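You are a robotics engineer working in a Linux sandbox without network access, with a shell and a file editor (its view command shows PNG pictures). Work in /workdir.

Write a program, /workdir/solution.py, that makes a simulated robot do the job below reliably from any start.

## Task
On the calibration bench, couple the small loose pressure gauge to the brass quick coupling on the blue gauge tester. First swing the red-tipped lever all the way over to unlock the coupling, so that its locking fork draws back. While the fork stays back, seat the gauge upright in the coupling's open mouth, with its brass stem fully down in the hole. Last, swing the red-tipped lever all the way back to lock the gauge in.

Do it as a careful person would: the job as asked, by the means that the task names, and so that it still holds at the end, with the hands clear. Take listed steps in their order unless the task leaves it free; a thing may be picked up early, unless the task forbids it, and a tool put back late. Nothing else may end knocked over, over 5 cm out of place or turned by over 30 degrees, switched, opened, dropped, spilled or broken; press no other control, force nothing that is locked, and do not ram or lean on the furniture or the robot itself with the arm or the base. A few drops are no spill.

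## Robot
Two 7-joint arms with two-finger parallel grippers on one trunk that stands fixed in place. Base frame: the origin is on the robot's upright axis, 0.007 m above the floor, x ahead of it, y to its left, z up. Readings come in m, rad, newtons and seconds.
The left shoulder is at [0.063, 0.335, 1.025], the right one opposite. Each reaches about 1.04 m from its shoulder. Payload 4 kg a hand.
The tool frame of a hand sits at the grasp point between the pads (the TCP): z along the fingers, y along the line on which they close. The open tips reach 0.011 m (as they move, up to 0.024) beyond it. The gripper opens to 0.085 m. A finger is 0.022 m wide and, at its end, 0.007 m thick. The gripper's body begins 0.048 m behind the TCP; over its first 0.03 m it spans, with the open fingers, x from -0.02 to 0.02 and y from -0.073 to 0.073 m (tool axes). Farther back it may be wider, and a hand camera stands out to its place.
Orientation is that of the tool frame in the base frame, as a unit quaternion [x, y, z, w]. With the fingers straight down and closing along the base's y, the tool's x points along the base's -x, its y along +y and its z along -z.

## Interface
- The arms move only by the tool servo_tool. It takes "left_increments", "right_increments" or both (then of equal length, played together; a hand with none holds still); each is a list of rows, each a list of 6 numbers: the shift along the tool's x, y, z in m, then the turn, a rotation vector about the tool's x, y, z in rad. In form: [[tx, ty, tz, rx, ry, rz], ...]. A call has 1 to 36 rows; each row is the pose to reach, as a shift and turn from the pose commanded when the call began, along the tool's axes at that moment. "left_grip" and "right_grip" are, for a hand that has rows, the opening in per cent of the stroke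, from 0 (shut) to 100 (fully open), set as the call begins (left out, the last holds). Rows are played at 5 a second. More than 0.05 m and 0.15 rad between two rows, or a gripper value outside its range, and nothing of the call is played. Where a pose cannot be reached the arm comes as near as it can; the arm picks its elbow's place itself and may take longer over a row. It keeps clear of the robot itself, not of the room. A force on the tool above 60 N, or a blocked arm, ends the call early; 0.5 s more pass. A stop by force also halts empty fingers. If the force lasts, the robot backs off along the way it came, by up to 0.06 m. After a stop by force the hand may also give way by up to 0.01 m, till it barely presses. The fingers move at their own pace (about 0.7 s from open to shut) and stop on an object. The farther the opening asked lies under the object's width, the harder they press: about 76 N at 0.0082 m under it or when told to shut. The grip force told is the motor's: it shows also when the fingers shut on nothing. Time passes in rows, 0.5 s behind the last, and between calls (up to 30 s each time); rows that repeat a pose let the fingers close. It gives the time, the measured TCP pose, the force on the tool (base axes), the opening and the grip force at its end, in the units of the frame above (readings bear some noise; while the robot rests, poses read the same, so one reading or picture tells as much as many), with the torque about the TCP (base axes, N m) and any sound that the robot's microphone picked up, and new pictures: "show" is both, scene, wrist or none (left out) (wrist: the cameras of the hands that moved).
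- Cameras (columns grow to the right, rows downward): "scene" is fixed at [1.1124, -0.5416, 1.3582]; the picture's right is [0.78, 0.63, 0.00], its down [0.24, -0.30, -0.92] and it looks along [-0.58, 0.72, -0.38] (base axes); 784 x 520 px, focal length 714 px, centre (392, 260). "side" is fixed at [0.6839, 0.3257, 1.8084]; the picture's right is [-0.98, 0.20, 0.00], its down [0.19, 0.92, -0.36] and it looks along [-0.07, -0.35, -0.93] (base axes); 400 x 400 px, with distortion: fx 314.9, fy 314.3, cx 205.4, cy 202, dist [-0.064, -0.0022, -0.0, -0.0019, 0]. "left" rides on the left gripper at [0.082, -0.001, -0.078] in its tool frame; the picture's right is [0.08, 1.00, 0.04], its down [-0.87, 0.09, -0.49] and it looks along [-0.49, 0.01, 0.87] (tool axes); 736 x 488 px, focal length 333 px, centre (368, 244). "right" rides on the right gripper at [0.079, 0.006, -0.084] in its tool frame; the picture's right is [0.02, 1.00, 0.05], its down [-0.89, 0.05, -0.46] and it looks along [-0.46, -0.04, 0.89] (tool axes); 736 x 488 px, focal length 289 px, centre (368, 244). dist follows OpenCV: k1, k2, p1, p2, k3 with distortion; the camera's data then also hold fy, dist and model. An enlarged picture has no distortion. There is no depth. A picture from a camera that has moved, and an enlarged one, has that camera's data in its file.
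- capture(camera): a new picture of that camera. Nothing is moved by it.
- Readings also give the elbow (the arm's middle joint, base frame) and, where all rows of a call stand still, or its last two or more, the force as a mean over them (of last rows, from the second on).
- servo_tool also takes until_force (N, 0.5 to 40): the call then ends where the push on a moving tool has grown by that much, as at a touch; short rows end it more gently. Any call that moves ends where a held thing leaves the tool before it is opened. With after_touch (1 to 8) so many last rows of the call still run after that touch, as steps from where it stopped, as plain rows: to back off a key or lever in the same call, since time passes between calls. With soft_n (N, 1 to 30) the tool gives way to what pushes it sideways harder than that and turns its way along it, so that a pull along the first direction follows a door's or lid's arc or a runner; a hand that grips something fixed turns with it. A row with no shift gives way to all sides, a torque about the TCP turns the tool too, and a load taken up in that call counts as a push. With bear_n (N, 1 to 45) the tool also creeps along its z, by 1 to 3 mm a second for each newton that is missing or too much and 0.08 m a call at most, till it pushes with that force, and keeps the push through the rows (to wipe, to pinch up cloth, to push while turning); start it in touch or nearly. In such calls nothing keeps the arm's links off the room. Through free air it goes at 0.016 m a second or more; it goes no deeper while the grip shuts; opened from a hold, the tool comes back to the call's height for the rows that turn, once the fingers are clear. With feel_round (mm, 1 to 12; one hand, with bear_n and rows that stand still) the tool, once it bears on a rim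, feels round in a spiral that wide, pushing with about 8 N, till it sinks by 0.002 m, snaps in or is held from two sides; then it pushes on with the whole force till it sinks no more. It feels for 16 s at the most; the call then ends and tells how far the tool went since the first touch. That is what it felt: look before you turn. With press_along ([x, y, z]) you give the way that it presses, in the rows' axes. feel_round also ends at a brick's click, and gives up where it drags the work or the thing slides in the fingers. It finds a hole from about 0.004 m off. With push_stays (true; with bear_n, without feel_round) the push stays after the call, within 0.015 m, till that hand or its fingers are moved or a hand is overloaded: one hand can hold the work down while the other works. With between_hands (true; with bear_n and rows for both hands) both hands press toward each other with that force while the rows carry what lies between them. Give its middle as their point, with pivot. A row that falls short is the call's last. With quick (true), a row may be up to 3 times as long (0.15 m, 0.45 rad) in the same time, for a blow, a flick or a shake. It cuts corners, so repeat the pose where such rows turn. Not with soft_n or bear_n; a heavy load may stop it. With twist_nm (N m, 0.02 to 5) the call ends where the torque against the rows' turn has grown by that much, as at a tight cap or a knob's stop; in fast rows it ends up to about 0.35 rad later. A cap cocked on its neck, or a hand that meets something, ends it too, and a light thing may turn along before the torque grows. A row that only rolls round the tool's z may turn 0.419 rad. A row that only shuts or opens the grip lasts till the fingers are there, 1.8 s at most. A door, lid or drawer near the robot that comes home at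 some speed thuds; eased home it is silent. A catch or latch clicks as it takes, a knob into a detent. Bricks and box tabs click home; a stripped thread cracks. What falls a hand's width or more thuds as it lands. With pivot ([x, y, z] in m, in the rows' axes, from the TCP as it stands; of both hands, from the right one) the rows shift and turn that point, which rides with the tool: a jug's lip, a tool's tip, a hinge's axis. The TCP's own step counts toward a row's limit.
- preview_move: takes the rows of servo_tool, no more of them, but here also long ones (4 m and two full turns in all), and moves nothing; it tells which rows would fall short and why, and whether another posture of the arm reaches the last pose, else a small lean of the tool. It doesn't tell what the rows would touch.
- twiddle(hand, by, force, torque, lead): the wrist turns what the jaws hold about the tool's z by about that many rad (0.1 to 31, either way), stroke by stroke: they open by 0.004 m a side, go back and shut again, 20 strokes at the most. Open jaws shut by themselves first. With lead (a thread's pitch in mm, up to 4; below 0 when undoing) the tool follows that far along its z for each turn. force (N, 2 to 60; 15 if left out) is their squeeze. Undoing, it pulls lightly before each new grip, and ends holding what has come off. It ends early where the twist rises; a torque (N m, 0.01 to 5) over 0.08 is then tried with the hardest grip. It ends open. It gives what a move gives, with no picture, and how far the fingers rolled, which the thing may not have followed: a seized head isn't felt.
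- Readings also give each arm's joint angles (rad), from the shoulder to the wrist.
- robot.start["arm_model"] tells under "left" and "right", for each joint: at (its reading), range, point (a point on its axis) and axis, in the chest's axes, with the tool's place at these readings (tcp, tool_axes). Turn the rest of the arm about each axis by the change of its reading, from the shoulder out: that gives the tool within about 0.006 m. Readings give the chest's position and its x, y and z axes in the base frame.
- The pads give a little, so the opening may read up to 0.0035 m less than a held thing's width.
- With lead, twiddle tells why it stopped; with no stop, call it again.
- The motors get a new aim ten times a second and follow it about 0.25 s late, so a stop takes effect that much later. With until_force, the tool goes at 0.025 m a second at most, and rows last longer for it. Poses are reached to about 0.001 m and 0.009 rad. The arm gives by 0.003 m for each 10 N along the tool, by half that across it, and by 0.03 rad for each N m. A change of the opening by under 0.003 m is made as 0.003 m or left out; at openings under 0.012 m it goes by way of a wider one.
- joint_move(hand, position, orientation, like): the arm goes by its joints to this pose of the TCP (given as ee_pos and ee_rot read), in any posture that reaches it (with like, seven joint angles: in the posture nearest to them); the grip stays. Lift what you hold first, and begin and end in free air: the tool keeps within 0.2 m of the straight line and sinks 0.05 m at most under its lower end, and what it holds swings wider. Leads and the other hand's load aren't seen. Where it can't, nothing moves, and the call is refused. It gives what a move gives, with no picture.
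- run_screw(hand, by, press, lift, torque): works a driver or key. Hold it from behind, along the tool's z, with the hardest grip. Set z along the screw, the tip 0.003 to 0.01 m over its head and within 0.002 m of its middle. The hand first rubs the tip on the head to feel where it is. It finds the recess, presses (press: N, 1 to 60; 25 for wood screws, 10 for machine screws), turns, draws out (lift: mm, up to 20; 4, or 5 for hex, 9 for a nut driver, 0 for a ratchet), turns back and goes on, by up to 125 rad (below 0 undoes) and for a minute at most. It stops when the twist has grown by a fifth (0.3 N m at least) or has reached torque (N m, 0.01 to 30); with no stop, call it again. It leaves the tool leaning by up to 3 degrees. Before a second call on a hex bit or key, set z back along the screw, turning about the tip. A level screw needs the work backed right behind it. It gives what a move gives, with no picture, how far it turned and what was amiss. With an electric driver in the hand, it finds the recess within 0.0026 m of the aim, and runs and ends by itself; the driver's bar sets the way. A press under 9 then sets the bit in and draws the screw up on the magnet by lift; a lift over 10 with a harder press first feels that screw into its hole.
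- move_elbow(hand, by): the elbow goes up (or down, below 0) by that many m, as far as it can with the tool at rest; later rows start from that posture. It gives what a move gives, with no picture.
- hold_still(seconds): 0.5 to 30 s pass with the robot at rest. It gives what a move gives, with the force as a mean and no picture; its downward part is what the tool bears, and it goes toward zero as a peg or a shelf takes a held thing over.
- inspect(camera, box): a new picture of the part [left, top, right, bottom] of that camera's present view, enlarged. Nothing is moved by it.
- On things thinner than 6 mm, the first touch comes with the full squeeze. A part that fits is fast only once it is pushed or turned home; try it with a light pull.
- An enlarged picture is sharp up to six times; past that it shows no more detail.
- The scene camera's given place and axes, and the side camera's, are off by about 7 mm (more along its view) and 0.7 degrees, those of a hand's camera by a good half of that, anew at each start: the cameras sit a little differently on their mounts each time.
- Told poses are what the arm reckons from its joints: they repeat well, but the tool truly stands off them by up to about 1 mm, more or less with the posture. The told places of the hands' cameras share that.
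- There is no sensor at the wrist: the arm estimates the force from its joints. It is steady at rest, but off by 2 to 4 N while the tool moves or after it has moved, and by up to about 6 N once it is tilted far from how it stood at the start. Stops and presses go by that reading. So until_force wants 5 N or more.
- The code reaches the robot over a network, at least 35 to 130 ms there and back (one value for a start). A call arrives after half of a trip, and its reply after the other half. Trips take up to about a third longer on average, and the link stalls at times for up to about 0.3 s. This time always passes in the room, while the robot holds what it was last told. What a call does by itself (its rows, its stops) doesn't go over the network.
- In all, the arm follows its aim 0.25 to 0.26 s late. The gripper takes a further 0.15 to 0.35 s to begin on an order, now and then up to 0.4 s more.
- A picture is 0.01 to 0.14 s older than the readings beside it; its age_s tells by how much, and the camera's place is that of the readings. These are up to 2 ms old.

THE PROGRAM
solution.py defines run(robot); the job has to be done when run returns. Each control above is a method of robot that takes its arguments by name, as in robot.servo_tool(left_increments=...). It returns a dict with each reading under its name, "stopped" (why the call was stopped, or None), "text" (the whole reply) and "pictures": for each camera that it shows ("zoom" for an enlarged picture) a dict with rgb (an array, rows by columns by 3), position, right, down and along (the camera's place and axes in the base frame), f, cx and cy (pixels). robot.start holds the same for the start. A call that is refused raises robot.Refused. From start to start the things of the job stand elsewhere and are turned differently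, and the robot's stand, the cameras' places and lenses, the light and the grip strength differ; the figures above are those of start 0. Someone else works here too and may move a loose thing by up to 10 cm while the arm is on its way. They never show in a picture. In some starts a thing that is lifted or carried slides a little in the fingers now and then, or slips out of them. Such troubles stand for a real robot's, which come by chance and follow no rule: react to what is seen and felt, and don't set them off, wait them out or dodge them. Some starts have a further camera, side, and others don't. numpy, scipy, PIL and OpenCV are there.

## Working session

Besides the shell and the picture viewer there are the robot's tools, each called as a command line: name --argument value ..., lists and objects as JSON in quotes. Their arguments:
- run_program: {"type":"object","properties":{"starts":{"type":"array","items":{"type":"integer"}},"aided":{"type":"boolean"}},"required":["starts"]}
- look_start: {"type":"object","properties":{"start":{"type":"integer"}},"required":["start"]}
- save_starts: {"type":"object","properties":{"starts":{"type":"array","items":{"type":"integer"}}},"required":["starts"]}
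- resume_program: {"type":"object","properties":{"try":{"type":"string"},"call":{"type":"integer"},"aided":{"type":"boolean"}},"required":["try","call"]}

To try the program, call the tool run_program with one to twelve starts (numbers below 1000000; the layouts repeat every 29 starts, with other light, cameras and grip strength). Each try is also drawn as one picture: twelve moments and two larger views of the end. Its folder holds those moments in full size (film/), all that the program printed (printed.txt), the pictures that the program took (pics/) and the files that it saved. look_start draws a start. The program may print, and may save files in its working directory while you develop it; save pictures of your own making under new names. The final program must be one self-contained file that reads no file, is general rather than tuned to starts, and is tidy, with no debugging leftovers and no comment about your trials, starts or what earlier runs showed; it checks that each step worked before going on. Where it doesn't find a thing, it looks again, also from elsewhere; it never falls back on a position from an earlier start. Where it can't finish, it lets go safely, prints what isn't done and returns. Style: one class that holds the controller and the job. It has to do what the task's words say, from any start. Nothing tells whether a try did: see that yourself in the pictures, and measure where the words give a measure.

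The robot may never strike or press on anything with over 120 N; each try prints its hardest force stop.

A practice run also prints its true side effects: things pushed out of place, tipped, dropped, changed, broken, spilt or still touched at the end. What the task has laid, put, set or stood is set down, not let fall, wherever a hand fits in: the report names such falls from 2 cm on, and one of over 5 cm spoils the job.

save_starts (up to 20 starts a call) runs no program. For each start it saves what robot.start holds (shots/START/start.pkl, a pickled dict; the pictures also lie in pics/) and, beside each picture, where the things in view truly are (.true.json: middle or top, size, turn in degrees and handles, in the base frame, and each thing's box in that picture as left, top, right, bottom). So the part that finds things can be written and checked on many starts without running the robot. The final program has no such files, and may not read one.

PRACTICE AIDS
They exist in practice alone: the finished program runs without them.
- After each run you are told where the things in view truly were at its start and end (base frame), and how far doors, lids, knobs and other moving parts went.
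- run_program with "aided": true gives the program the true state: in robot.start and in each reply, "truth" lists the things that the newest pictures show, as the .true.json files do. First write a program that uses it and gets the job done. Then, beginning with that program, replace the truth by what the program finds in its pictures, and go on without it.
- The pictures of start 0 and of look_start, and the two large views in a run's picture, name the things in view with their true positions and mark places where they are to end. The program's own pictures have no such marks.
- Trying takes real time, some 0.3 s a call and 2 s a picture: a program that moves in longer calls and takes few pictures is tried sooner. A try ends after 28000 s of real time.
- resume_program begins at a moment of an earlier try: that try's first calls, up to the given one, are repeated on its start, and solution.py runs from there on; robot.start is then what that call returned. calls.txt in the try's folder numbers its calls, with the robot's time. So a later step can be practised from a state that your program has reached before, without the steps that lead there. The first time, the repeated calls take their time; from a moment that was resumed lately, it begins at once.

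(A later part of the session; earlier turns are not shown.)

```bash
cd /workdir && for s in 201 202 204 207 215 219; do echo == $s; grep -E "^[0-9/]+ (pick|drag|touch|SETBACK|SHUN|aside|LOST|REFUSED|fine|SHORT)" runs/043_start$s/notes.txt | cut -c1-135; done
```

```text
== 201
41/28 SHORT 9 right hand would fall short: row 7, 8, 9 (row 7: joint 1 at its end (1 is at the shoulder); short by 0.007 m and 0.017 ra
78/41 fine 0.521 at [1.2 -237.7 65.8] tilt 2.1 yaw 141.8 stem 0.159 | err [0.4 2.0 -0.1] tilt 0 yaw -40.0
231/112 pick left 0.024 0 cost 0.663 (az -38 tilt 80 roll 0) seat (az 5 tilt 80 roll -0)
278/132 LOST None 0.0283 {'name': 'pressure gauge', 'centre': [0.636, -0.048, 0.864], 'size': [0.068, 0.024, 0.102], 'yaw': 54.0, 'tilt
283/134 SETBACK the gauge slipped out of the fingers
352/171 fine 0.593 at [-268.0 -173.3 11.6] tilt 90.1 yaw -126.0 stem 0.312 | err [-0.4 0.8 -0.2] tilt 90 yaw 54.0
352/171 pick right 0.068 2.0 cost 4.0 (az -5 tilt 10 roll 1) seat (az 30 tilt 99 roll -30)
== 202
68/37 fine 0.66 at [13.2 -187.3 65.6] tilt 0.157 yaw -43.9 stem 0.489 | err [1.2 -2.3 -1.0] tilt 0 yaw 136.0
167/95 pick right 0.068 1.6 cost 5.0 (az 34 tilt 52 roll -19) seat (az 13 tilt 52 roll -19)
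183/105 LOST None 0.0724 {'name': 'pressure gauge', 'centre': [0.933, -0.225, 0.893], 'size': [0.068, 0.024, 0.102], 'yaw': 129.0, 'til
187/107 SETBACK the gauge slipped out of the fingers
253/138 fine 0.66 at [21.0 -186.9 66.0] tilt 0.0626 yaw -50.6 stem 0.451 | err [0.9 -2.0 0.6] tilt 0 yaw 130.0
253/138 pick right 0.068 1.2 cost 4.7 (az 27 tilt 52 roll -19) seat (az 13 tilt 52 roll -19)
== 204
57/36 fine 0.56 at [-9.6 -109.2 66.9] tilt 0.156 yaw -158.9 stem 0.302 | err [0.4 0.5 -0.4] tilt 0 yaw 21.0
142/81 pick left 0.024 1.2 cost 2.7 (az 21 tilt 80 roll -0) seat (az 4 tilt 80 roll 0)
179/97 LOST None 0.0283 {'name': 'pressure gauge', 'centre': [0.843, 0.125, 0.857], 'size': [0.068, 0.024, 0.102], 'yaw': 22.0, 'tilt':
183/99 SETBACK the gauge slipped out of the fingers
244/134 fine 0.57 at [-11.2 -96.6 17.1] tilt 81.0 yaw -158.2 stem 0.374 | err [-0.1 0.4 -0.8] tilt 81 yaw 22.0
244/134 drag left [0.0 -120.0 0.0] (az -15 tilt 48 roll -0)
253/140 SHUN left (az -15 tilt 48 roll -0)
260/142 touch [-0.1 -0.1 1.4] [-1.8 -0.3 3.2]
264/143 dragged [0.3 1.6 -29.0] [-1.5 4.0 6.6]
314/173 fine 0.567 at [-11.4 -97.0 17.0] tilt 81.0 yaw -158.2 stem 0.353 | err [-0.3 -0.0 -0.8] tilt 81 yaw 22.0
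314/173 drag right [60.0 -80.0 0.0] (az 15 tilt 64 roll 0)
333/184 SHUN right (az 15 tilt 64 roll 0)
340/186 touch [0.6 0.1 1.1] [-3.9 2.2 -0.8]
343/187 dragged [-0.6 3.6 -29.0] [-9.5 3.9 6.5]
395/219 fine 0.555 at [-11.1 -97.2 16.9] tilt 81.0 yaw -158.2 stem 0.352 | err [0.0 0.8 -1.0] tilt 81 yaw 22.0
395/219 drag left [60.0 -100.0 0.0] (az 15 tilt 48 roll 0)
414/231 SHUN left (az 15 tilt 48 roll 0)
421/233 touch [0.1 -1.0 1.0] [-2.2 1.1 4.6]
425/234 dragged [0.3 -0.8 -28.7] [-5.0 1.1 5.5]
478/265 fine 0.587 at [-9.7 -100.0 16.8] tilt 81.5 yaw -158.0 stem 0.325 | err [-0.3 1.2 -1.0] tilt 82 yaw 22.0
478/265 drag left [-40.0 -20.0 0.0] (az 30 tilt 72 roll -0)
505/277 SHUN left (az 30 tilt 72 roll -0)
512/279 touch [-0.0 0.0 0.7] [-3.0 1.5 3.8]
514/280 dragged [-0.0 0.2 -8.9] [-0.4 0.8 0.6]
567/313 fine 0.532 at [-14.1 -103.8 16.6] tilt 82.0 yaw -160.4 stem 0.349 | err [-0.2 0.7 -1.0] tilt 82 yaw 19.0
567/313 drag right [-60.0 -40.0 0.0] (az 45 tilt 48 roll 0)
586/324 SHUN right (az 45 tilt 48 roll 0)
594/326 touch [0.0 -0.2 0.3] [-1.4 2.5 0.7]
596/327 dragged [0.5 -0.1 -28.4] [-1.6 0.4 1.5]
656/362 fine 0.543 at [-14.3 -112.2 16.1] tilt 83.2 yaw -157.8 stem 0.362 | err [-0.0 0.7 -0.2] tilt 83 yaw 22.0
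656/362 drag right [-120.0 -80.0 0.0] (az 30 tilt 72 roll -0)
682/375 SHUN right (az 30 tilt 72 roll -0)
689/377 touch [-0.0 0.2 0.6] [-3.3 3.1 -0.4]
694/378 dragged [3.2 3.0 -21.7] [0.3 4.4 11.2]
748/411 fine 0.521 at [0.6 -115.3 11.5] tilt 89.6 yaw -132.1 stem 0.412 | err [0.2 0.7 -0.9] tilt 90 yaw 48.0
748/411 pick left 0.068 3.7 cost 16.8 (az 19 tilt 30 roll 1) seat (az 27 tilt 76 roll 117)
== 207
56/34 fine 0.551 at [-85.5 -203.0 65.3] tilt 0.153 yaw 138.9 stem 0.462 | err [-0.2 0.2 -0.7] tilt 0 yaw -41.0
136/80 pick left 0.024 0 cost 0.389 (az -41 tilt 60 roll -0) seat (az -14 tilt 60 roll -0)
156/92 SHORT 1 left hand would fall short: row 1 (row 1: joint 1 at its end (1 is at the shoulder); short by 0.043 m and 0.0 rad; anoth
192/110 LOST None 0.0285 {'name': 'pressure gauge', 'centre': [0.865, -0.044, 0.867], 'size': [0.068, 0.024, 0.102], 'yaw': 141.0, 'til
197/112 SETBACK the gauge slipped out of the fingers
243/142 fine 0.459 at [-71.4 -128.1 11.4] tilt 92.1 yaw -38.6 stem 0.342 | err [0.9 0.4 -1.2] tilt 92 yaw 141.0
243/142 pick right 0.068 2.7 cost 11.6 (az 9 tilt 31 roll 4) seat (az 8 tilt 69 roll -131)
== 215
72/39 fine 0.595 at [-78.3 -284.0 67.3] tilt 0.164 yaw -73.2 stem 0.377 | err [-0.7 0.6 0.7] tilt 0 yaw 107.0
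192/97 pick left 0.024 1.2 cost 3.3 (az -73 tilt 70 roll 0) seat (az -4 tilt 70 roll 0)
229/113 LOST None 0.0286 {'name': 'pressure gauge', 'centre': [0.758, -0.123, 0.907], 'size': [0.068, 0.024, 0.102], 'yaw': 112.0, 'til
234/115 SETBACK the gauge slipped out of the fingers
280/142 SHORT 20 right hand would fall short: row 13, 14, 15, 16, 17, 18, 19, 20 (row 13: joint 1 at its end (1 is at the shoulder); sh
298/150 fine 0.596 at [-103.8 -288.9 68.6] tilt 0.081 yaw -67.8 stem 0.393 | err [-0.2 0.5 0.5] tilt 0 yaw 112.0
298/150 pick left 0.068 3.7 cost 9.5 (az -79 tilt 61 roll -96) seat (az -25 tilt 61 roll -96)
326/164 LOST stopped in row 6 (left hand): the held thing left the tool; the commanded pose is now the measured one 0.0636 {'name': 'pr
330/166 SETBACK the gauge slipped out of the fingers
379/196 fine 0.566 at [-94.0 -330.5 34.2] tilt 66.0 yaw -70.7 stem 0.162 | err [0.0 0.9 0.3] tilt 66 yaw 109.0
391/202 fine 0.564 at [-94.2 -330.6 34.3] tilt 66.0 yaw -70.7 stem 0.192 | err [-0.1 0.8 0.4] tilt 66 yaw 109.0
391/203 SHORT 27 right hand would fall short: row 18, 19, 20, 21, 22, 23, 24, 25, 26, 27 (row 18: joint 1 at its end (1 is at the shoul
415/213 fine 0.55 at [-94.2 -330.7 34.4] tilt 66.0 yaw -70.7 stem 0.228 | err [-0.1 0.7 0.5] tilt 66 yaw 109.0
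415/213 SETBACK no grip on the gauge is free
469/243 fine 0.568 at [-94.1 -330.6 34.4] tilt 66.0 yaw -70.7 stem 0.158 | err [-0.0 0.9 0.4] tilt 66 yaw 109.0
480/249 fine 0.564 at [-94.2 -330.7 34.5] tilt 66.1 yaw -70.7 stem 0.192 | err [-0.2 0.8 0.5] tilt 66 yaw 109.0
480/250 SHORT 27 right hand would fall short: row 18, 19, 20, 21, 22, 23, 24, 25, 26, 27 (row 18: joint 1 at its end (1 is at the shoul
504/260 fine 0.548 at [-94.2 -330.7 34.5] tilt 66.1 yaw -70.8 stem 0.229 | err [-0.1 0.8 0.6] tilt 66 yaw 109.0
504/260 SETBACK no grip on the gauge is free
558/290 fine 0.558 at [-94.2 -330.4 34.3] tilt 66.0 yaw -70.8 stem 0.151 | err [-0.1 1.0 0.3] tilt 66 yaw 109.0
569/296 fine 0.551 at [-94.3 -330.5 34.4] tilt 66.1 yaw -70.8 stem 0.181 | err [-0.2 0.9 0.4] tilt 66 yaw 109.0
569/297 SHORT 27 right hand would fall short: row 18, 19, 20, 21, 22, 23, 24, 25, 26, 27 (row 18: joint 1 at its end (1 is at the shoul
593/307 fine 0.541 at [-94.3 -330.5 34.4] tilt 66.1 yaw -70.8 stem 0.227 | err [-0.2 0.9 0.4] tilt 66 yaw 109.0
593/307 SETBACK no grip on the gauge is free
647/337 fine 0.551 at [-94.1 -330.7 34.4] tilt 66.0 yaw -70.7 stem 0.161 | err [-0.0 0.8 0.4] tilt 66 yaw 109.0
657/343 fine 0.556 at [-94.3 -330.7 34.5] tilt 66.1 yaw -70.7 stem 0.186 | err [-0.2 0.7 0.5] tilt 66 yaw 109.0
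657/344 SHORT 27 right hand would fall short: row 18, 19, 20, 21, 22, 23, 24, 25, 26, 27 (row 18: joint 1 at its end (1 is at the shoul
682/354 fine 0.541 at [-94.2 -330.7 34.4] tilt 66.1 yaw -70.8 stem 0.223 | err [-0.1 0.7 0.5] tilt 66 yaw 109.0
682/354 SETBACK no grip on the gauge is free
== 219
62/35 fine 0.581 at [64.8 -135.5 66.6] tilt 0.137 yaw 75.4 stem 0.467 | err [0.8 0.4 -0.3] tilt 0 yaw -104.0
145/84 pick right 0.068 2.7 cost 5.6 (az 8 tilt 69 roll 49) seat (az 4 tilt 69 roll 49)
186/101 LOST None 0.072 {'name': 'pressure gauge', 'centre': [1.033, -0.079, 0.864], 'size': [0.068, 0.024, 0.102], 'yaw': 62.0, 'tilt'
191/103 SETBACK the gauge slipped out of the fingers
233/130 SHORT 9 right hand would fall short: row 7, 8, 9 (row 7: joint 7 at its end (1 is at the shoulder); short by 0.017 m and 0.035 
258/140 fine 0.455 at [131.0 -138.6 11.8] tilt 89.9 yaw -117.7 stem 0.419 | err [-0.5 -0.2 -0.1] tilt 90 yaw 62.0
258/140 drag right [-120.0 -40.0 0.0] (az 15 tilt 72 roll 0)
268/147 SHUN right (az 15 tilt 72 roll 0)
342/183 fine 0.486 at [181.7 -183.5 11.3] tilt 90.0 yaw -116.6 stem 0.371 | err [-0.5 0.5 -0.6] tilt 90 yaw 63.0
342/183 SETBACK no grip on the gauge is free
394/215 fine 0.488 at [182.1 -183.4 11.2] tilt 90.0 yaw -116.5 stem 0.37 | err [-0.1 0.7 -0.7] tilt 90 yaw 63.0
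394/215 SETBACK no grip on the gauge is free
446/247 fine 0.494 at [181.4 -183.7 11.8] tilt 89.9 yaw -116.5 stem 0.371 | err [-0.8 0.3 -0.1] tilt 90 yaw 63.0
446/247 SETBACK no grip on the gauge is free
496/278 fine 0.335 at [182.1 -183.6 11.1] tilt 90.2 yaw -116.6 stem 0.19 | err [-0.1 0.4 -0.8] tilt 90 yaw 63.0
507/284 fine 0.401 at [181.9 -183.7 11.3] tilt 90.0 yaw -116.6 stem 0.273 | err [-0.3 0.3 -0.6] tilt 90 yaw 63.0
507/284 SETBACK no grip on the gauge is free
```

```bash
cd /workdir; ls; ls runs | tail -20; sed -n '1,400p' runs/043_start219/notes.txt | cut -c1-220 | tail -80
```

```text
build.py
dev
pics
runs
shots
solution.py
src
start0
tools
v
036_start243
036_start244
036_start245
036_start246
036_start247
036_start248
036_start249
036_start250
037_start248
038_start248
039_start248
040_start248
041_start248
042_start248
043_start201
043_start202
043_start204
043_start207
043_start215
043_start219
332/177 vantage right 48.3 47.0 0.525 cost 3.3 4.9
342/182   elbow right 0.0708 [-0.4 0.8 -0.3 0.8 -0.6 1.0 1.1] 131.4 1.1
342/182   arm right [-0.4 0.8 -0.3 0.8 -0.6 1.0 1.1] elbow z 131.4 off 1.1 0.308
342/183 fine 0.486 at [181.7 -183.5 11.3] tilt 90.0 yaw -116.6 stem 0.371 | err [-0.5 0.5 -0.6] tilt 90 yaw 63.0
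342/183 SETBACK no grip on the gauge is free
348/185 STEP seating the gauge
348/185 vantage right 12.3 47.0 0.4 cost 0.194 0.194
354/189   arm right [0.1 0.6 -0.2 1.3 0.5 0.3 -0.4] elbow z 137.0 off 2.3 0.298
354/190 vantage right 36.3 47.0 0.4 cost 0.211 0.285
360/193   elbow right 0.0502 [-0.2 0.8 -0.3 1.1 -0.5 0.6 0.9] 133.2 1.2
360/193   arm right [-0.2 0.8 -0.3 1.1 -0.5 0.6 0.9] elbow z 133.2 off 1.2 0.374
360/194 vantage right -11.7 47.0 0.4 cost 0.211 0.313
364/197   arm right [0.9 0.9 0.9 1.1 -0.3 0.5 -0.4] elbow z 129.8 off 0.911 0.208
364/198 vantage right 0.304 36.0 0.4 cost 0.779 0.798
366/200   arm right [0.8 0.7 0.6 1.7 -0.3 -0.2 -0.1] elbow z 134.7 off 0.454 0.205
366/201 vantage right 24.3 36.0 0.5 cost 1.1 1.1
370/204   arm right [-0.5 0.5 -0.5 1.8 0.9 -0.2 -0.5] elbow z 140.0 off 0.78 0.127
370/205 probe 0.094 [793.8 -29.7 852.1]
370/205 probe 0.108 [845.5 -29.3 852.1]
370/205 probe 0.111 [891.6 -22.1 852.1]
370/205 probe 0.106 [805.7 -59.7 852.1]
370/205 rough 0.47 at [181.7 -183.3 8.7] tilt 93.1 yaw 165.9 | err [-19.8 -8.1 -2.3] tilt 90 yaw 63.0
370/205 vantage right 0.318 47.0 0.25 cost 0.0108 1.1
385/208   arm right [0.4 1.0 0.1 1.0 0.7 0.3 -0.9] elbow z 125.2 off 2.3 0.496
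385/209 vantage right 48.3 47.0 0.525 cost 3.3 5.3
394/214   elbow right 0.0504 [-0.4 0.8 -0.4 0.8 -0.5 1.0 1.1] 131.5 1.3
394/214   arm right [-0.4 0.8 -0.4 0.8 -0.5 1.0 1.1] elbow z 131.5 off 1.3 0.193
394/215 fine 0.488 at [182.1 -183.4 11.2] tilt 90.0 yaw -116.5 stem 0.37 | err [-0.1 0.7 -0.7] tilt 90 yaw 63.0
394/215 SETBACK no grip on the gauge is free
400/217 STEP seating the gauge
400/217 vantage right 12.3 47.0 0.4 cost 0.194 0.194
407/221   arm right [0.1 0.6 -0.3 1.3 0.6 0.3 -0.4] elbow z 137.0 off 2.5 0.387
407/222 vantage right 36.3 47.0 0.4 cost 0.211 0.286
412/225   elbow right 0.0528 [-0.3 0.8 -0.4 1.1 -0.5 0.5 0.9] 133.0 0.481
412/225   arm right [-0.3 0.8 -0.4 1.1 -0.5 0.5 0.9] elbow z 133.0 off 0.481 0.322
412/226 vantage right -11.7 47.0 0.4 cost 0.211 0.314
416/229   arm right [0.9 0.8 0.9 1.1 -0.3 0.5 -0.4] elbow z 130.1 off 0.677 0.217
416/230 vantage right 0.308 36.0 0.4 cost 0.779 0.798
418/232   arm right [0.8 0.7 0.6 1.7 -0.3 -0.2 -0.1] elbow z 134.7 off 0.134 0.17
418/233 vantage right 24.3 36.0 0.5 cost 1.1 1.1
422/236   arm right [-0.4 0.5 -0.5 1.8 0.9 -0.3 -0.6] elbow z 140.3 off 1.2 0.154
422/237 probe 0.0988 [793.4 -29.8 852.1]
422/237 probe 0.09 [840.4 -30.8 852.1]
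422/237 probe 0.117 [891.4 -21.7 852.1]
422/237 probe 0.11 [806.7 -61.7 852.1]
422/237 rough 0.464 at [182.5 -183.0 7.9] tilt 94.3 yaw 150.6 | err [-23.2 -6.2 -2.7] tilt 90 yaw 63.0
422/237 vantage right 0.323 47.0 0.25 cost 0.0108 1.2
437/240   arm right [0.4 1.0 0.1 1.0 0.7 0.3 -0.8] elbow z 124.9 off 0.615 0.349
437/241 vantage right 48.3 47.0 0.525 cost 3.3 5.0
446/246   elbow right 0.0566 [-0.4 0.8 -0.2 0.8 -0.7 1.1 1.1] 131.6 1.4
446/246   arm right [-0.4 0.8 -0.2 0.8 -0.7 1.1 1.1] elbow z 131.6 off 1.4 0.332
446/247 fine 0.494 at [181.4 -183.7 11.8] tilt 89.9 yaw -116.5 stem 0.371 | err [-0.8 0.3 -0.1] tilt 90 yaw 63.0
446/247 SETBACK no grip on the gauge is free
453/249 STEP seating the gauge
453/249 vantage right 12.3 47.0 0.4 cost 0.194 0.194
459/253   arm right [0.1 0.6 -0.2 1.3 0.4 0.2 -0.3] elbow z 137.2 off 1.9 0.294
459/254 vantage right 36.3 47.0 0.4 cost 0.211 0.284
461/256   arm right [-0.5 0.9 -0.9 1.1 0.3 0.5 0.4] elbow z 129.2 off 0.753 0.464
461/257 vantage right -11.7 47.0 0.4 cost 0.211 0.311
465/260   arm right [0.7 0.8 0.3 1.1 0.5 0.6 -0.9] elbow z 133.1 off 1.2 0.45
465/261 vantage right 0.296 36.0 0.4 cost 0.779 0.798
467/263   arm right [1.0 0.8 1.0 1.7 0.6 -0.2 -1.2] elbow z 131.3 off 1.5 0.2
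467/264 vantage right 24.3 36.0 0.5 cost 1.1 1.1
471/267   arm right [0.5 0.5 0.9 1.9 1.1 -0.8 -1.2] elbow z 138.8 off 1.0 0.452
471/268 probe 0.1 [793.6 -30.1 852.1]
471/268 probe 0.104 [855.4 -26.4 852.1]
471/268 probe 0.125 [892.1 -21.1 852.1]
471/268 probe 0.099 [806.3 -61.6 852.1]
471/268 rough 0.478 at [182.4 -183.4 8.3] tilt 92.5 yaw -168.6 | err [-11.6 -8.4 -2.9] tilt 90 yaw 63.0
471/268 vantage right 0.302 47.0 0.25 cost 0.0108 0.802
486/271   elbow right 0.0793 [0.5 0.8 0.6 1.0 2.5 -0.4 -2.9] 131.4 1.4
488/272   arm right [0.6 1.1 0.8 1.0 2.1 -0.3 -2.8] elbow z 121.3 off 2.0 0.442
488/273 vantage right 48.3 36.0 0.525 cost 2.8 4.6
496/277   arm right [-0.5 0.8 -0.1 1.2 1.9 -0.9 -1.4] elbow z 132.2 off 1.0 0.157
496/278 fine 0.335 at [182.1 -183.6 11.1] tilt 90.2 yaw -116.6 stem 0.19 | err [-0.1 0.4 -0.8] tilt 90 yaw 63.0
496/278 vantage right -23.7 36.0 0.525 cost 4.8 5.8
507/283   elbow right 0.0989 [1.0 0.8 0.4 1.2 1.0 0.8 -1.7] 131.3 0.252
507/283   arm right [1.0 0.8 0.4 1.2 1.0 0.8 -1.7] elbow z 131.3 off 0.252 0.164
507/284 fine 0.401 at [181.9 -183.7 11.3] tilt 90.0 yaw -116.6 stem 0.273 | err [-0.3 0.3 -0.6] tilt 90 yaw 63.0
507/284 SETBACK no grip on the gauge is free
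```

```bash
cd /workdir; cat src/50_job.py
```

```text
# ---------------------------------------------------------------- the controller and the job

HANDS = ("left", "right")
OTHER = {"left": "right", "right": "left"}
SIDE = {"left": 1, "right": -1}
STAND_OFF = 0.06  # how far from a grip the last, straight stretch begins
HOVER = 0.014  # how far over the coupling's mouth the stem is lined up
LEVER_SLACK = 4.5 * DEG  # how far from a stop the lever may seem in a picture
REGRIP_COST = 8  # the cost of setting the gauge down on the way, to take it otherwise
SETBACKS, REPEATS = 12, 4  # the job is given up after so many setbacks, or so many of one kind


class GaugeJob:
    """Unlocks the tester's coupling, seats the loose gauge in it and locks it again."""

    def __init__(self, robot):
        self.robot = robot
        self.readings = dict(robot.start)
        chest = pose(robot.start["chest position"], np.transpose(robot.start["chest axes"]))
        self.shoulder = {hand: apply(chest, robot.start["arm_model"][hand]["point"][1]) for hand in HANDS}
        self.lens = {hand: robot.start["pictures"][hand] for hand in HANDS}
        self.mount = {hand: inverse(self.tool(hand)) @ camera_pose(self.lens[hand]) for hand in HANDS}
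        self.correction = {hand: np.eye(4) for hand in HANDS}
        self.tester = None  # the tester's frame
        self.lever = LOCKED  # the lever's angle from upright
        self.gauge = None  # the gauge's frame while it rests at a known place
        self.last_seen = None  # where the gauge was last known to be
        self.held = None  # for a held gauge: the hand, the grip, its frame in the hand and where it was taken
        self.probes = []  # solids round the temperature probes, which topple at a touch
        self.clutter = None  # points on the other things on the bench
        self.gauge_grips, self.lever_grips = gauge_grips(), lever_grips()
        self.seat_plans = {}
        self.failures = {hand: [] for hand in HANDS}  # tool poses at which a move or a grip has failed

    # ------------------------------------------------------------ the job

    def run(self):
        steps = [("finding the tester and the gauge", self.look_around),
                 ("unlocking the coupling", lambda: self.swing_lever(UNLOCKED)),
                 ("seating the gauge", self.seat_gauge),
                 ("locking the gauge in", self.lock_gauge)]
        setbacks = []
        while steps and len(setbacks) < SETBACKS and max(map(setbacks.count, setbacks), default=0) < REPEATS:
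            try:
                note("STEP", steps[0][0])  #DBG
                steps[0][1]()
                steps.pop(0)
            except (RuntimeError, self.robot.Refused) as trouble:
                note("SETBACK", trouble)  #DBG
                setbacks.append(str(trouble))
                self.clear_hands()
        if steps:
            print(f"Not done: {', '.join(name for name, _ in steps)} ({setbacks[-1]}).")
        if not self.clear_hands():
            print("Not done: drawing the hands back.")

    def look_around(self):
        for hand in HANDS:
            self.swing_arm(hand, 0.0)
        for hand in HANDS:
            self.calibrate(hand)
        self.find_tester()
        self.find_gauge()
        self.inspect_coupling(self.nearest_hand(self.tester[:3, 3]))

    def lock_gauge(self):
        if self.gauge is None or not self.is_in_seat(self.gauge):
            self.seat_gauge()
        if not self.confirm_seated(self.swing_lever(LOCKED)):
            raise RuntimeError("the gauge is no longer seated")

    def clear_hands(self):
        """Set down what is held and draw both hands back; tells whether that worked."""
        busy = list(HANDS) if self.tester is not None else []
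        for hand in busy * 2:
            with suppress(RuntimeError, self.robot.Refused):
                if hand in busy:
                    if self.holds(hand):
                        self.set_gauge_aside()
                    self.rest(hand)
                    busy.remove(hand)
        return not busy

    # ------------------------------------------------------------ the lever

    def swing_lever(self, goal):
        """Swing the lever to its stop at `goal`, stroke by stroke; returns the views that show it there."""
        for _ in range(12):
            hand, grip, end = self.plan_stroke(goal)
            if not self.stroke(hand, grip, end, end == goal) or end == goal:
                views = self.inspect_coupling(hand)
                if abs(self.lever - goal) < LEVER_SLACK:
                    return views
        raise RuntimeError("the lever does not reach its stop")

    def plan_stroke(self, goal):
        """The hand, grip and end angle for the next stroke, in which the hand turns with the lever."""
        way = goal - self.lever
        parts = [angle * DEG for angle in (55, 40, 28, 20, 13, 7) if angle * DEG < abs(way) - 5 * DEG]
        ends = [goal] + [self.lever + np.sign(way) * part for part in parts]
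        levers = np.array([[lever_frame(self.tester, angle) for angle in np.linspace(self.lever, end, 4)]
                           for end in ends])
        tools = levers[None] @ np.array([grip.tool for grip in self.lever_grips])[:, None, None]
        bounds = np.array([self.strain(hand, tools).max(-1) for hand in HANDS])
        bounds += np.array([[grip.cost] for grip in self.lever_grips]) + [0, *(1.5 + 1 / part for part in parts)]
        bounds[0] += 1  # the left hand has to reach across the pump

        def examine(index):
            h, g, e = np.unravel_index(index, bounds.shape)
            hand, grip, arc = HANDS[h], self.lever_grips[g], tools[g, e]
            balls = hand_balls(grip.opening)
            cost = tightness(self.clearance(hand, balls, arc, "lever").min())
            if cost < np.inf:
                cost = max(cost, *(self.way_out(hand, balls, tool, "lever")[1] for tool in arc[[0, -1]]))
            return (hand, grip, ends[e]), cost

        plan, _ = cheapest(bounds.ravel(), examine, 0.2)
        if plan is None:
            raise RuntimeError("no grip on the lever is free")
        note("stroke", plan[0], self.lever / DEG, plan[2] / DEG, "cost", _, describe(lever_frame(self.tester, self.lever) @ plan[1].tool))  #DBG
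        return plan

    def stroke(self, hand, grip, end, to_stop):
        """Grip the lever, turn it to `end` or on to its stop, and let go; tells whether it followed."""
        lever = lever_frame(self.tester, self.lever)
        if not self.take_hold(hand, grip, lever, LEVER, "lever"):
            return False
        hold = inverse(lever) @ self.tool(hand)

        def felt_angle():
            x, _, z = apply(inverse(self.tester) @ self.tool(hand) @ inverse(hold), Z * TIP_RADIUS) - PIVOT
            return np.arctan2(-x, z)

        aims = [lever_frame(self.tester, angle) @ hold for angle in np.linspace(self.lever, end, 18)]
        stopped = self.move(hand, aims, settle=0)
        felt = [felt_angle()]
        note_lever(self, hand, felt, end)  #DBG
        nudge = np.sign(end - LOCKED / 2) * 2 * DEG
        while to_stop and not stopped and len(felt) < 6:
            aims.append(lever_frame(self.tester, end + nudge * len(felt)) @ hold)
            stopped = self.move(hand, aims[-1:], start=aims[-2], settle=0)
            felt.append(felt_angle())
            note_lever(self, hand, felt, end)  #DBG
            if len(felt) > 2 and abs(felt[-1] - felt[-3]) < 2.2 * DEG:
                break  # the lever no longer follows: it is at its stop
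        self.lever = felt[-1]
        self.let_go(hand, grip, "lever")
        return abs(self.lever - end) < 10 * DEG

    # ------------------------------------------------------------ the gauge

    def seat_gauge(self):
        """Bring the gauge into the open coupling; if it was moved or sits badly in the hand, take it anew."""
        hand = self.nearest_hand(self.tester[:3, 3])
        for _ in range(9):
            if self.held:
                self.set_gauge_aside()
                self.inspect_coupling(hand)
            if self.gauge is None:
                self.find_gauge()
            if self.is_in_seat(self.gauge):
                self.make_room_for(hand)
                if self.confirm_seated(self.inspect_coupling(hand)):
                    return
                continue
            if self.lever > UNLOCKED + LEVER_SLACK:
                self.swing_lever(UNLOCKED)
            plan = self.plan_pick()
            if plan is None:
                self.drag_gauge()
                continue
            hand, grip, seat = plan
            if self.pick_gauge(hand, grip) and seat is not None:
                self.insert_gauge(seat)
        raise RuntimeError("the gauge does not go into the coupling")

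    def seats(self):
        """The frames of the seated gauge, turned every way."""
        return self.tester @ [pose(Z * (SEAT + STEM_END), turn(Z * yaw)) for yaw in np.arange(0, 360, 10) * DEG]

    def plan_seat(self, hand, grip):
        """The turn of the seated gauge that suits this grip, and its cost."""
        if (hand, id(grip)) not in self.seat_plans:
            seats, balls = self.seats(), hand_balls(grip.opening)
            self.seat_plans[hand, id(grip)] = cheapest(
                self.strain(hand, seats @ grip.tool),
                lambda index: (seats[index], self.way_out(hand, balls, seats[index] @ grip.tool, "gauge")[1]), 0.1)
        return self.seat_plans[hand, id(grip)]

    def plan_pick(self):
        """The hand, grip and seat for the gauge, if a grip is free; no seat if it is better set down on the way."""
        tools = self.gauge @ [grip.tool for grip in self.gauge_grips]
        bounds = np.array([self.strain(hand, tools) for hand in HANDS])
        bounds += [grip.cost for grip in self.gauge_grips]
        bounds[1] += 0.7  # the pump leaves the left hand little room to watch the right one
        places, onward = self.free_places()

        def examine(index):
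            h, g = np.unravel_index(index, bounds.shape)
            hand, grip = HANDS[h], self.gauge_grips[g]
            cost = self.way_out(hand, hand_balls(grip.opening), tools[g], "gauge")[1]
            if cost == np.inf:
                return None, cost
            seat, direct = self.plan_seat(hand, grip)
            detour = REGRIP_COST + (self.strain(hand, places @ grip.tool) + bench_costs(grip) + onward).min()
            return (hand, grip, seat if direct < detour else None), cost + min(direct, detour)

        plan, _ = cheapest(bounds.ravel(), examine, 0.1)  #DBG
        if plan: note("pick", plan[0], plan[1].width, plan[1].cost, "cost", _, describe(self.gauge @ plan[1].tool), "seat", plan[2] is not None and describe(plan[2] @ plan[1].tool))  #DBG
        return plan  #DBG
        return cheapest(bounds.ravel(), examine, 0.1)[0]

    def plan_drag(self):
        """The hand and its first and last pose for drawing the lying gauge toward the free bench, if there are any."""
        middle = self.gauge[:3, 3]
        shifts = grid_of(np.linspace(-0.14, 0.14, 15), np.linspace(-0.14, 0.14, 15), 0)
        on_bench = apply(inverse(self.tester), middle + shifts)[:, 0] > BENCH_FRONT
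        ways = shifts[on_bench & (np.linalg.norm(shifts, axis=1) > 0.025), None] * np.linspace(0, 1, 9)[:, None]
        balls = move_balls(shifted(self.gauge, Z * 0.003), GAUGE_BALLS)
        room = (self.room_distance(balls[:, :3] + ways[:, :, None], "gauge") - balls[:, 3]).min(2)
        ways = ways[room.min(1) > np.minimum(room[:, 0], 0.002) - 0.001]
        remaining = cKDTree(self.free_places()[0][:, 1, :3, 3]).query(middle + ways[:, -1])[0]
        tools = pose(middle + Z * CASE_DEPTH / 2) @ fingertip_touches()
        bounds = np.array([self.strain(hand, tools) for hand in HANDS])[..., None] + 100 * remaining

        def examine(index):
            h, t, w = np.unravel_index(index, bounds.shape)
            hand, path = HANDS[h], np.array([shifted(tools[t], step) for step in ways[w]])
            cost = (self.strain(hand, path) + tightness(self.clearance(hand, hand_balls(0), path, "gauge"))).max()
            if cost < np.inf:
                cost += max(self.way_out(hand, hand_balls(0), tool, "gauge")[1] for tool in path[[0, -1]])
            return (hand, path[0], path[-1]), cost

        return cheapest(bounds.ravel(), examine, 3)[0]

    def drag_gauge(self):
        """Draw a gauge that lies flat and out of every grip into the open, with the shut fingertips on its case."""
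        plan = self.plan_drag() if self.gauge[2, 3] - self.tester[2, 3] < CASE_DEPTH else None
        if plan is None:
            self.gauge = None
            raise RuntimeError("no grip on the gauge is free")
        hand, first, last = plan
        note("drag", hand, (last - first)[:3, 3] * 1000, describe(first))  #DBG
        self.make_room_for(hand)
        self.set_opening(hand, 0)
        ready = (self.travel(hand, self.way_out(hand, hand_balls(0), first, "gauge")[0], first, last)
                 and self.glimpse(hand, self.gauge, CASE) is not None)
        self.gauge = None
        self.shun(hand, first)  # if it takes another pull, that one begins otherwise
        if ready:
            self.move(hand, [shifted(first, Z * 0.01)], step=0.005, until_force=10)
            self.move(hand, [shifted(first, -Z * 0.01)], step=0.001, until_force=6, settle=0)
            note("touch", (self.tool(hand) - first)[:3, 3] * 1000, self.readings[f"{hand}_ft_force"])  #DBG
            if self.is_at(hand, first):
                self.move(hand, [shifted(self.tool(hand), (last - first)[:3, 3])], step=0.008,
                          bear_n=10, press_along=(-first[2, :3]).tolist())
                note("dragged", (self.tool(hand) - last)[:3, 3] * 1000, self.readings[f"{hand}_ft_force"])  #DBG
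            clear = shifted(self.tool(hand), Z * 0.01)
            self.move(hand, [clear, self.way_out(hand, hand_balls(0), clear, "gauge")[0]], step=0.005)

    def pick_gauge(self, hand, grip):
        """Take the gauge and lift it a little; tells whether the hand then holds it."""
        taken = self.take_hold(hand, grip, self.gauge, CASE, "gauge")
        origin, self.gauge = self.gauge, None
        if taken:
            self.held = SimpleNamespace(hand=hand, grip=grip, gauge=inverse(grip.tool), origin=origin)
            lifted, _ = self.way_out(hand, self.balls_of(hand), self.tool(hand), "gauge", skip=0.01)
            self.move(hand, [lifted], step=0.01)
            self.check_hold(hand)
        return taken

    def check_hold(self, *cameras):
        """See whether the gauge has slid up or down between the pads."""
        tool = self.tool(self.held.hand)
        case = tool @ self.held.gauge
        views = [self.picture(camera, case[:3, 3], 0.16) for camera in cameras]
        edges_of = visible_edges(CASE, 0.002, self.tester_solids())
        seen, share = best_of([fit_pose(views, edges_of, shifted(case, -Z * drop), tool[:3, [0, 2]].T @ SHIFT,
                                        (0.003, 0.002, 0.001, 0.0005)) for drop in np.arange(-0.02, 0.055, 0.01)])
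< truncated lines 282-573 >
... self.balls_of(hand), with_headroom).min() - 0.02, 0.03)
            if cost < np.inf:
                lines = targets + unit(eyes[index] - targets) * np.arange(0.02, far[index], 0.008)[:, None, None]
                other = self.hand_in_room(OTHER[hand])
                gap, nearest = cKDTree(other[:, :3]).query(lines)
                gap = np.minimum(gap - other[nearest, 3], self.room_distance(lines, "gauge", "lever"))
                cost += clear * np.clip(1 - gap.min(0) / 0.012, 0, 1).mean()
            return index, cost

        for _ in range(count + 5):
            index, _ = cheapest(bounds + 0.5 * self.strain(hand, tools), examine)
            if index is None:
                break
            note("vantage", hand, (ahead + aside[index]) / DEG, rise[index] / DEG, far[index], "cost", bounds[index], _)  #DBG
            bounds[index] = np.inf
            if self.travel(hand, tools[index]):
                yield
                bounds += 6 * np.maximum(1 - np.arccos(np.clip(ways @ ways[index], -1, 1)) / (apart * DEG), 0)
                count -= 1
                if not count:
                    return
        raise RuntimeError("the camera finds no place to look from")

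    # ------------------------------------------------------------ what is in the way

    def tester_solids(self):
        return placed(self.tester, FIXED_PARTS + COUPLING + VENT_VALVE)

    def fixed_distance(self, points):
        """Distance of points from the bench and the tester."""
        return np.minimum(points[..., 2] - self.tester[2, 3], distance_to(self.tester_solids(), points))

    def has_room_for(self, case):
        return self.fixed_distance(apply(case, CASE_BALLS[:, :3])).min() > 0.003

    def hand_in_room(self, hand):
        return move_balls(self.tool(hand), hand_balls(round(self.readings[f"{hand}_opening"], 3)))

    def balls_of(self, hand):
        """The hand and what it holds, as balls in the tool frame."""
        balls = hand_balls(round(self.readings[f"{hand}_opening"], 3))
        return np.vstack([balls, move_balls(self.held.gauge, GAUGE_BALLS)]) if self.holds(hand) else balls

    def strain(self, hand, tools):
        """How awkward tool poses are for an arm, the more so near those at which it has failed."""
        cost = arm_strain(self.shoulder[hand], tools)
        for failed in self.failures[hand]:
            cost = cost + np.maximum(4 - 6 * np.linalg.norm((tools - failed) * (1, 1, 1, 8), axis=(-2, -1)), 0)
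        return cost

    def shun(self, hand, tool):
        note("SHUN", hand, describe(tool))  #DBG
        self.failures[hand].append(tool)
        self.seat_plans.clear()

    def room_distance(self, points, *but):
        """Distance of points from all that is known to stand about, `but` the things named."""
        solids = list(self.probes)
        if "lever" not in but:
            solids += placed(lever_frame(self.tester, self.lever), LEVER)
        if "gauge" not in but and self.gauge is not None:
            solids += placed(self.gauge, [CASE[1], rod((0, 0, -68), (0, 0, 0), 9)])
        nearest = np.minimum(self.fixed_distance(points), distance_to(solids, points))
        if self.clutter is None:
            return nearest
        return np.minimum(nearest, self.clutter.query(points, distance_upper_bound=0.09)[0])

    def clearance(self, hand, balls, tools, thing=None):
        """For each tool pose, the least gap that these balls and the forearm keep from the room.

        A hand at work on a `thing` may touch it; any other also keeps off the other arm and what is not yet seen.
        """
        tools = np.asarray(tools)
        wrists = tools[:, :3, 3] - tools[:, :3, 2] * WRIST - self.shoulder[hand]
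        centres = np.hstack([balls[:, :3] @ tools[:, :3, :3].transpose(0, 2, 1) + tools[:, None, :3, 3],
                             self.shoulder[hand] + np.linspace(wrists, raised_elbow(wrists), 8, axis=1)])
        gaps = self.room_distance(centres, thing)
        if thing is None:
            other = OTHER[hand]
            solids = placed(self.tool(other), HAND_WITH_MARGIN)
            solids += [rod(np.array(self.readings[f"{other}_elbow"]) * 1000, joint * 1000, 80)
                       for joint in (self.shoulder[other], apply(self.tool(other), -Z * WRIST))]
            solids += placed(self.tester, UNSEEN_CLUTTER if self.clutter is None else [])
            gaps = np.minimum(gaps, distance_to(solids, centres))
        return (gaps - np.r_[balls[:, 3], [FOREARM_RADIUS] * 8]).min(1)

    def way_out(self, hand, balls, tool, thing, skip=0.0):
        """The end of the freest straight way from a grip on `thing` along the pads, and its cost.

        A load starts in touch with its support: for it, `skip` m go unchecked and straight up is preferred.
        """
        if not skip and tightness(self.clearance(hand, balls, [tool], thing)[0]) == np.inf:
            return tool @ pose(-Z * STAND_OFF), np.inf
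        back, up = -tool[:3, 2], Z if skip else unit(Z - tool[:3, 1] * tool[2, 1])
        ways = [back, unit(back + up)] + [up] * bool(skip or up @ back > 0)
        paths = [[shifted(tool, way * far) for far in np.linspace(skip, STAND_OFF, 7)]
                 for way in (ways[::-1] if skip else ways)]
        costs = [tightness(self.clearance(hand, balls, path, thing)) for path in paths]
        costs = [cost.max() + 0.1 * cost.mean() + 9 * (self.strain(hand, path[-1]) == np.inf)
                 for cost, path in zip(costs, paths)]
        return paths[np.argmin(costs)][-1], min(costs)

    def route(self, hand, goal):
        """Poses on a free way to the goal, over whatever stands between; None if there is no such way."""
        start, shoulder, balls = self.tool(hand), self.shoulder[hand], self.balls_of(hand)
        easy = tool_axes(heading(start[:3, 3] + goal[:3, 3] - 2 * shoulder), 55 * DEG)
        spins = np.linspace(*(rotvec_of(easy.T @ end[:3, :3]) for end in (start, goal)), 4)
        slack = max(0.0, 0.003 - self.clearance(hand, balls, [start, goal]).min())
        lifts = [(0, 0)] + [(max(rise, 0) + over, max(-rise, 0) + over)
                            for rise in [goal[2, 3] - start[2, 3]] for over in (0, 0.04, 0.08, 0.14, 0.22, 0.3)]

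        def examine(index):
            places = np.linspace(*(end[:3, 3] + Z * lift for end, lift in zip((start, goal), lifts[index])), 4)
            corners = [pose(place, easy @ turn(spin)) for place, spin in zip(places, spins)]
            path = [within_reach(shoulder, tool) for tool in steps_along(start, [*corners, goal], 0.014, 0.05)]
            room = self.clearance(hand, balls, path)
            kept = (room < 0.03) | (np.arange(len(path))[::-1] % 2 == 0)  # longer steps where there is room
            return list(np.array(path)[kept]), 0.05 * tightness(room + slack, 0.035).sum()

        return cheapest([2 * sum(lift) for lift in lifts], examine)[0]

    # ------------------------------------------------------------ moving

    def tool(self, hand):
        return pose(self.readings[f"{hand}_ee_pos"], Rotation.from_quat(self.readings[f"{hand}_ee_rot"]).as_matrix())

    def nearest_hand(self, place):
        return min(HANDS, key=lambda hand: np.linalg.norm(place - self.shoulder[hand]))

    def holds(self, hand):
        return self.held is not None and self.held.hand == hand

    def take_in(self, reply):
        """Keep a reply's readings and notice if the gauge has left the fingers; returns why it stopped."""
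        self.readings.update(reply)
        if self.held:
            hand = self.held.hand
            self.last_seen = self.tool(hand)[:3, 3]
            if self.readings[f"{hand}_finger_force"] < 3 or "left the tool" in (reply["stopped"] or ""):
                note("LOST", reply["stopped"], self.readings[f"{hand}_opening"], TRUTH.get("pressure gauge"))  #DBG
                self.let_go(hand, self.held.grip, "gauge")
                raise RuntimeError("the gauge slipped out of the fingers")
        return reply["stopped"]

    @staticmethod
    def rows(start, poses):
        return [[*map(float, step[:3, 3]), *map(float, rotvec_of(step))] for step in inverse(start) @ poses]

    def move(self, hand, goals, step=0.035, angle=0.11, start=None, settle=1, **options):
        """Go straight through the goals; returns why the robot stopped early, if it did."""
        start = self.tool(hand) if start is None else start
        poses = steps_along(start, goals, step, angle) + [goals[-1]] * settle
        while poses:
            part, poses = poses[:27], poses[27:]
            stopped = self.take_in(self.robot.servo_tool(**{f"{hand}_increments": self.rows(start, part)}, **options))
            if stopped:
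                note("STOP", stopped[:70], self.readings[f"{hand}_ft_force"])  #DBG
                return stopped
            start = part[-1]
        return None

    def glide(self, hand, path):
        """Go along a way piece by piece, keeping the elbow up; returns why the robot stopped early, if it did."""
        start = self.tool(hand)
        for piece in np.array_split(path, len(path) // 8 + 1):
            if stopped := self.move(hand, piece, start=start):
                return stopped
            start, shoulder = piece[-1], self.shoulder[hand]
            sag = (shoulder + raised_elbow(apply(start, -Z * WRIST) - shoulder) - self.readings[f"{hand}_elbow"])[2]
            if sag > 0.05:
                self.take_in(self.robot.move_elbow(hand=hand, by=float(min(sag, 0.3))))
                note("  elbow", hand, sag, self.readings[f"{hand}_joint angles"], self.readings[f"{hand}_elbow"][2] * 100, gap_between(self.tool(hand), start)[0] * 1000)  #DBG
        return None

    def set_opening(self, hand, opening):
        self.move(hand, [self.tool(hand)], settle=3, **{f"{hand}_grip": min(100.0, 100 * opening / 0.085)})

    def is_wound_up(self, hand):
        """Whether the arm has drifted far from its plain posture with the elbow up."""
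        joints = np.abs(self.readings[f"{hand}_joint angles"])
        return joints[2] > 0.9 or joints[4] > np.pi / 2

    def can_follow(self, hand, path):
        rows = self.rows(self.tool(hand), path[::-(len(path) // 30 + 1)][::-1])
        verdict = self.robot.preview_move(**{f"{hand}_increments": rows})["text"]
        if "short" in verdict: note("SHORT", len(path), verdict, self.readings[f"{hand}_joint angles"])  #DBG
        return "short" not in verdict

    def is_at(self, hand, goal):
        off, askew = gap_between(self.tool(hand), goal)
        return off < 0.008 and askew < 4 * DEG

    def travel(self, hand, goal, *onward):
        """Go to a pose in free air, by way of the resting pose if need be.

        Tells whether the hand got there with an arm that can also reach the `onward` poses.
        """
        for detour in (False, True):
            if detour:
                self.rest(hand, unwind=True)
            path = self.route(hand, goal)
            if path is None: note("NO WAY", hand)  #DBG
            if path is not None and self.can_follow(hand, path):
                self.glide(hand, path)
                note_arm(self, hand, path[-1])  #DBG
                if self.is_at(hand, path[-1]) and (not onward or self.can_follow(hand, onward)):
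                    return True
        self.shun(hand, goal)
        return False

    def rest_pose(self, hand, azimuth):
        return pose(self.shoulder[hand] + level(azimuth) * 0.47 + Z * 0.3, tool_axes(azimuth, 50 * DEG))

    def swing_arm(self, hand, azimuth):
        """Go by the joints to the high resting pose, elbow up, that points this way or, failing that, further out."""
        for aim in azimuth + SIDE[hand] * np.array([0, 15, 35]) * DEG:
            goal = self.rest_pose(hand, aim)
            with suppress(self.robot.Refused):
                self.take_in(self.robot.joint_move(
                    hand=hand, position=goal[:3, 3].tolist(),
                    orientation=Rotation.from_matrix(goal[:3, :3]).as_quat().tolist(),
                    like=[float(-SIDE[hand] * aim), -0.17, 0, 1.47, 0, 0.97, 0]))
                note_arm(self, hand, goal)  #DBG
                return
            note("REFUSED swing", hand, self.readings[f"{hand}_joint angles"])  #DBG

    def rest(self, hand, unwind=False):
        """Bring the hand up and out of the other's way."""
        azimuth = 0.5 * heading(self.tester[:3, 3]) + SIDE[hand] * 12 * DEG
        goal = self.rest_pose(hand, azimuth)
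        for _ in range(3):
            if gap_between(self.tool(hand), goal)[0] < 0.02:
                break
            path = self.route(hand, goal)
            if path is not None and not self.glide(hand, path):
                break
            self.edge_away(hand)
        else:
            raise RuntimeError(f"the {hand} hand has no free way back")
        if unwind or self.is_wound_up(hand):
            self.swing_arm(hand, azimuth)

    def edge_away(self, hand):
        """Take a short step in the direction that gives the hand the most room."""
        paths = [[within_reach(self.shoulder[hand], shifted(self.tool(hand), way * far)) for far in (0.01, 0.02, 0.03)]
                 for way in unit(grid_of(*3 * [(-1, 0, 1)]))]
        freest = max(paths, key=lambda path: self.clearance(hand, self.balls_of(hand), path).sum())
        self.move(hand, freest, step=0.005, until_force=10)

    def make_room_for(self, hand):
        self.rest(OTHER[hand])
        if self.is_wound_up(hand):
            self.rest(hand)

    def take_hold(self, hand, grip, frame, solids, thing):
        """Go near a thing, see that it is still there, go in and grip it; tells whether the hand holds it."""
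        tool = frame @ grip.tool
        self.make_room_for(hand)
        self.set_opening(hand, grip.opening)
        if not self.travel(hand, self.way_out(hand, hand_balls(grip.opening), tool, thing)[0], tool):
            return False
        shift = self.glimpse(hand, frame, solids)
        if shift is None:
            self.shun(hand, tool)
            return False
        tool = tool @ pose(Y * (shift @ tool[:3, 1]))
        if not self.move(hand, [tool], step=0.005, until_force=12) and self.is_at(hand, tool):
            self.set_opening(hand, grip.closed)
            note("hold", self.readings[f"{hand}_opening"], self.readings[f"{hand}_finger_force"], self.readings[f"{hand}_ft_force"], (self.tool(hand) - tool)[:3, 3] * 1000)  #DBG
            if abs(self.readings[f"{hand}_opening"] - grip.width) < 0.003:
                return True
        self.shun(hand, tool)
        self.let_go(hand, grip, thing)
        return False

    def let_go(self, hand, grip, thing):
        if self.holds(hand):
            self.held = None
        self.set_opening(hand, grip.opening)
        self.move(hand, [self.way_out(hand, hand_balls(grip.opening), self.tool(hand), thing)[0]], step=0.008)


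def run(robot):
    robot = watched(robot)  #DBG
    GaugeJob(robot).run()
    save_log()  #DBG
```

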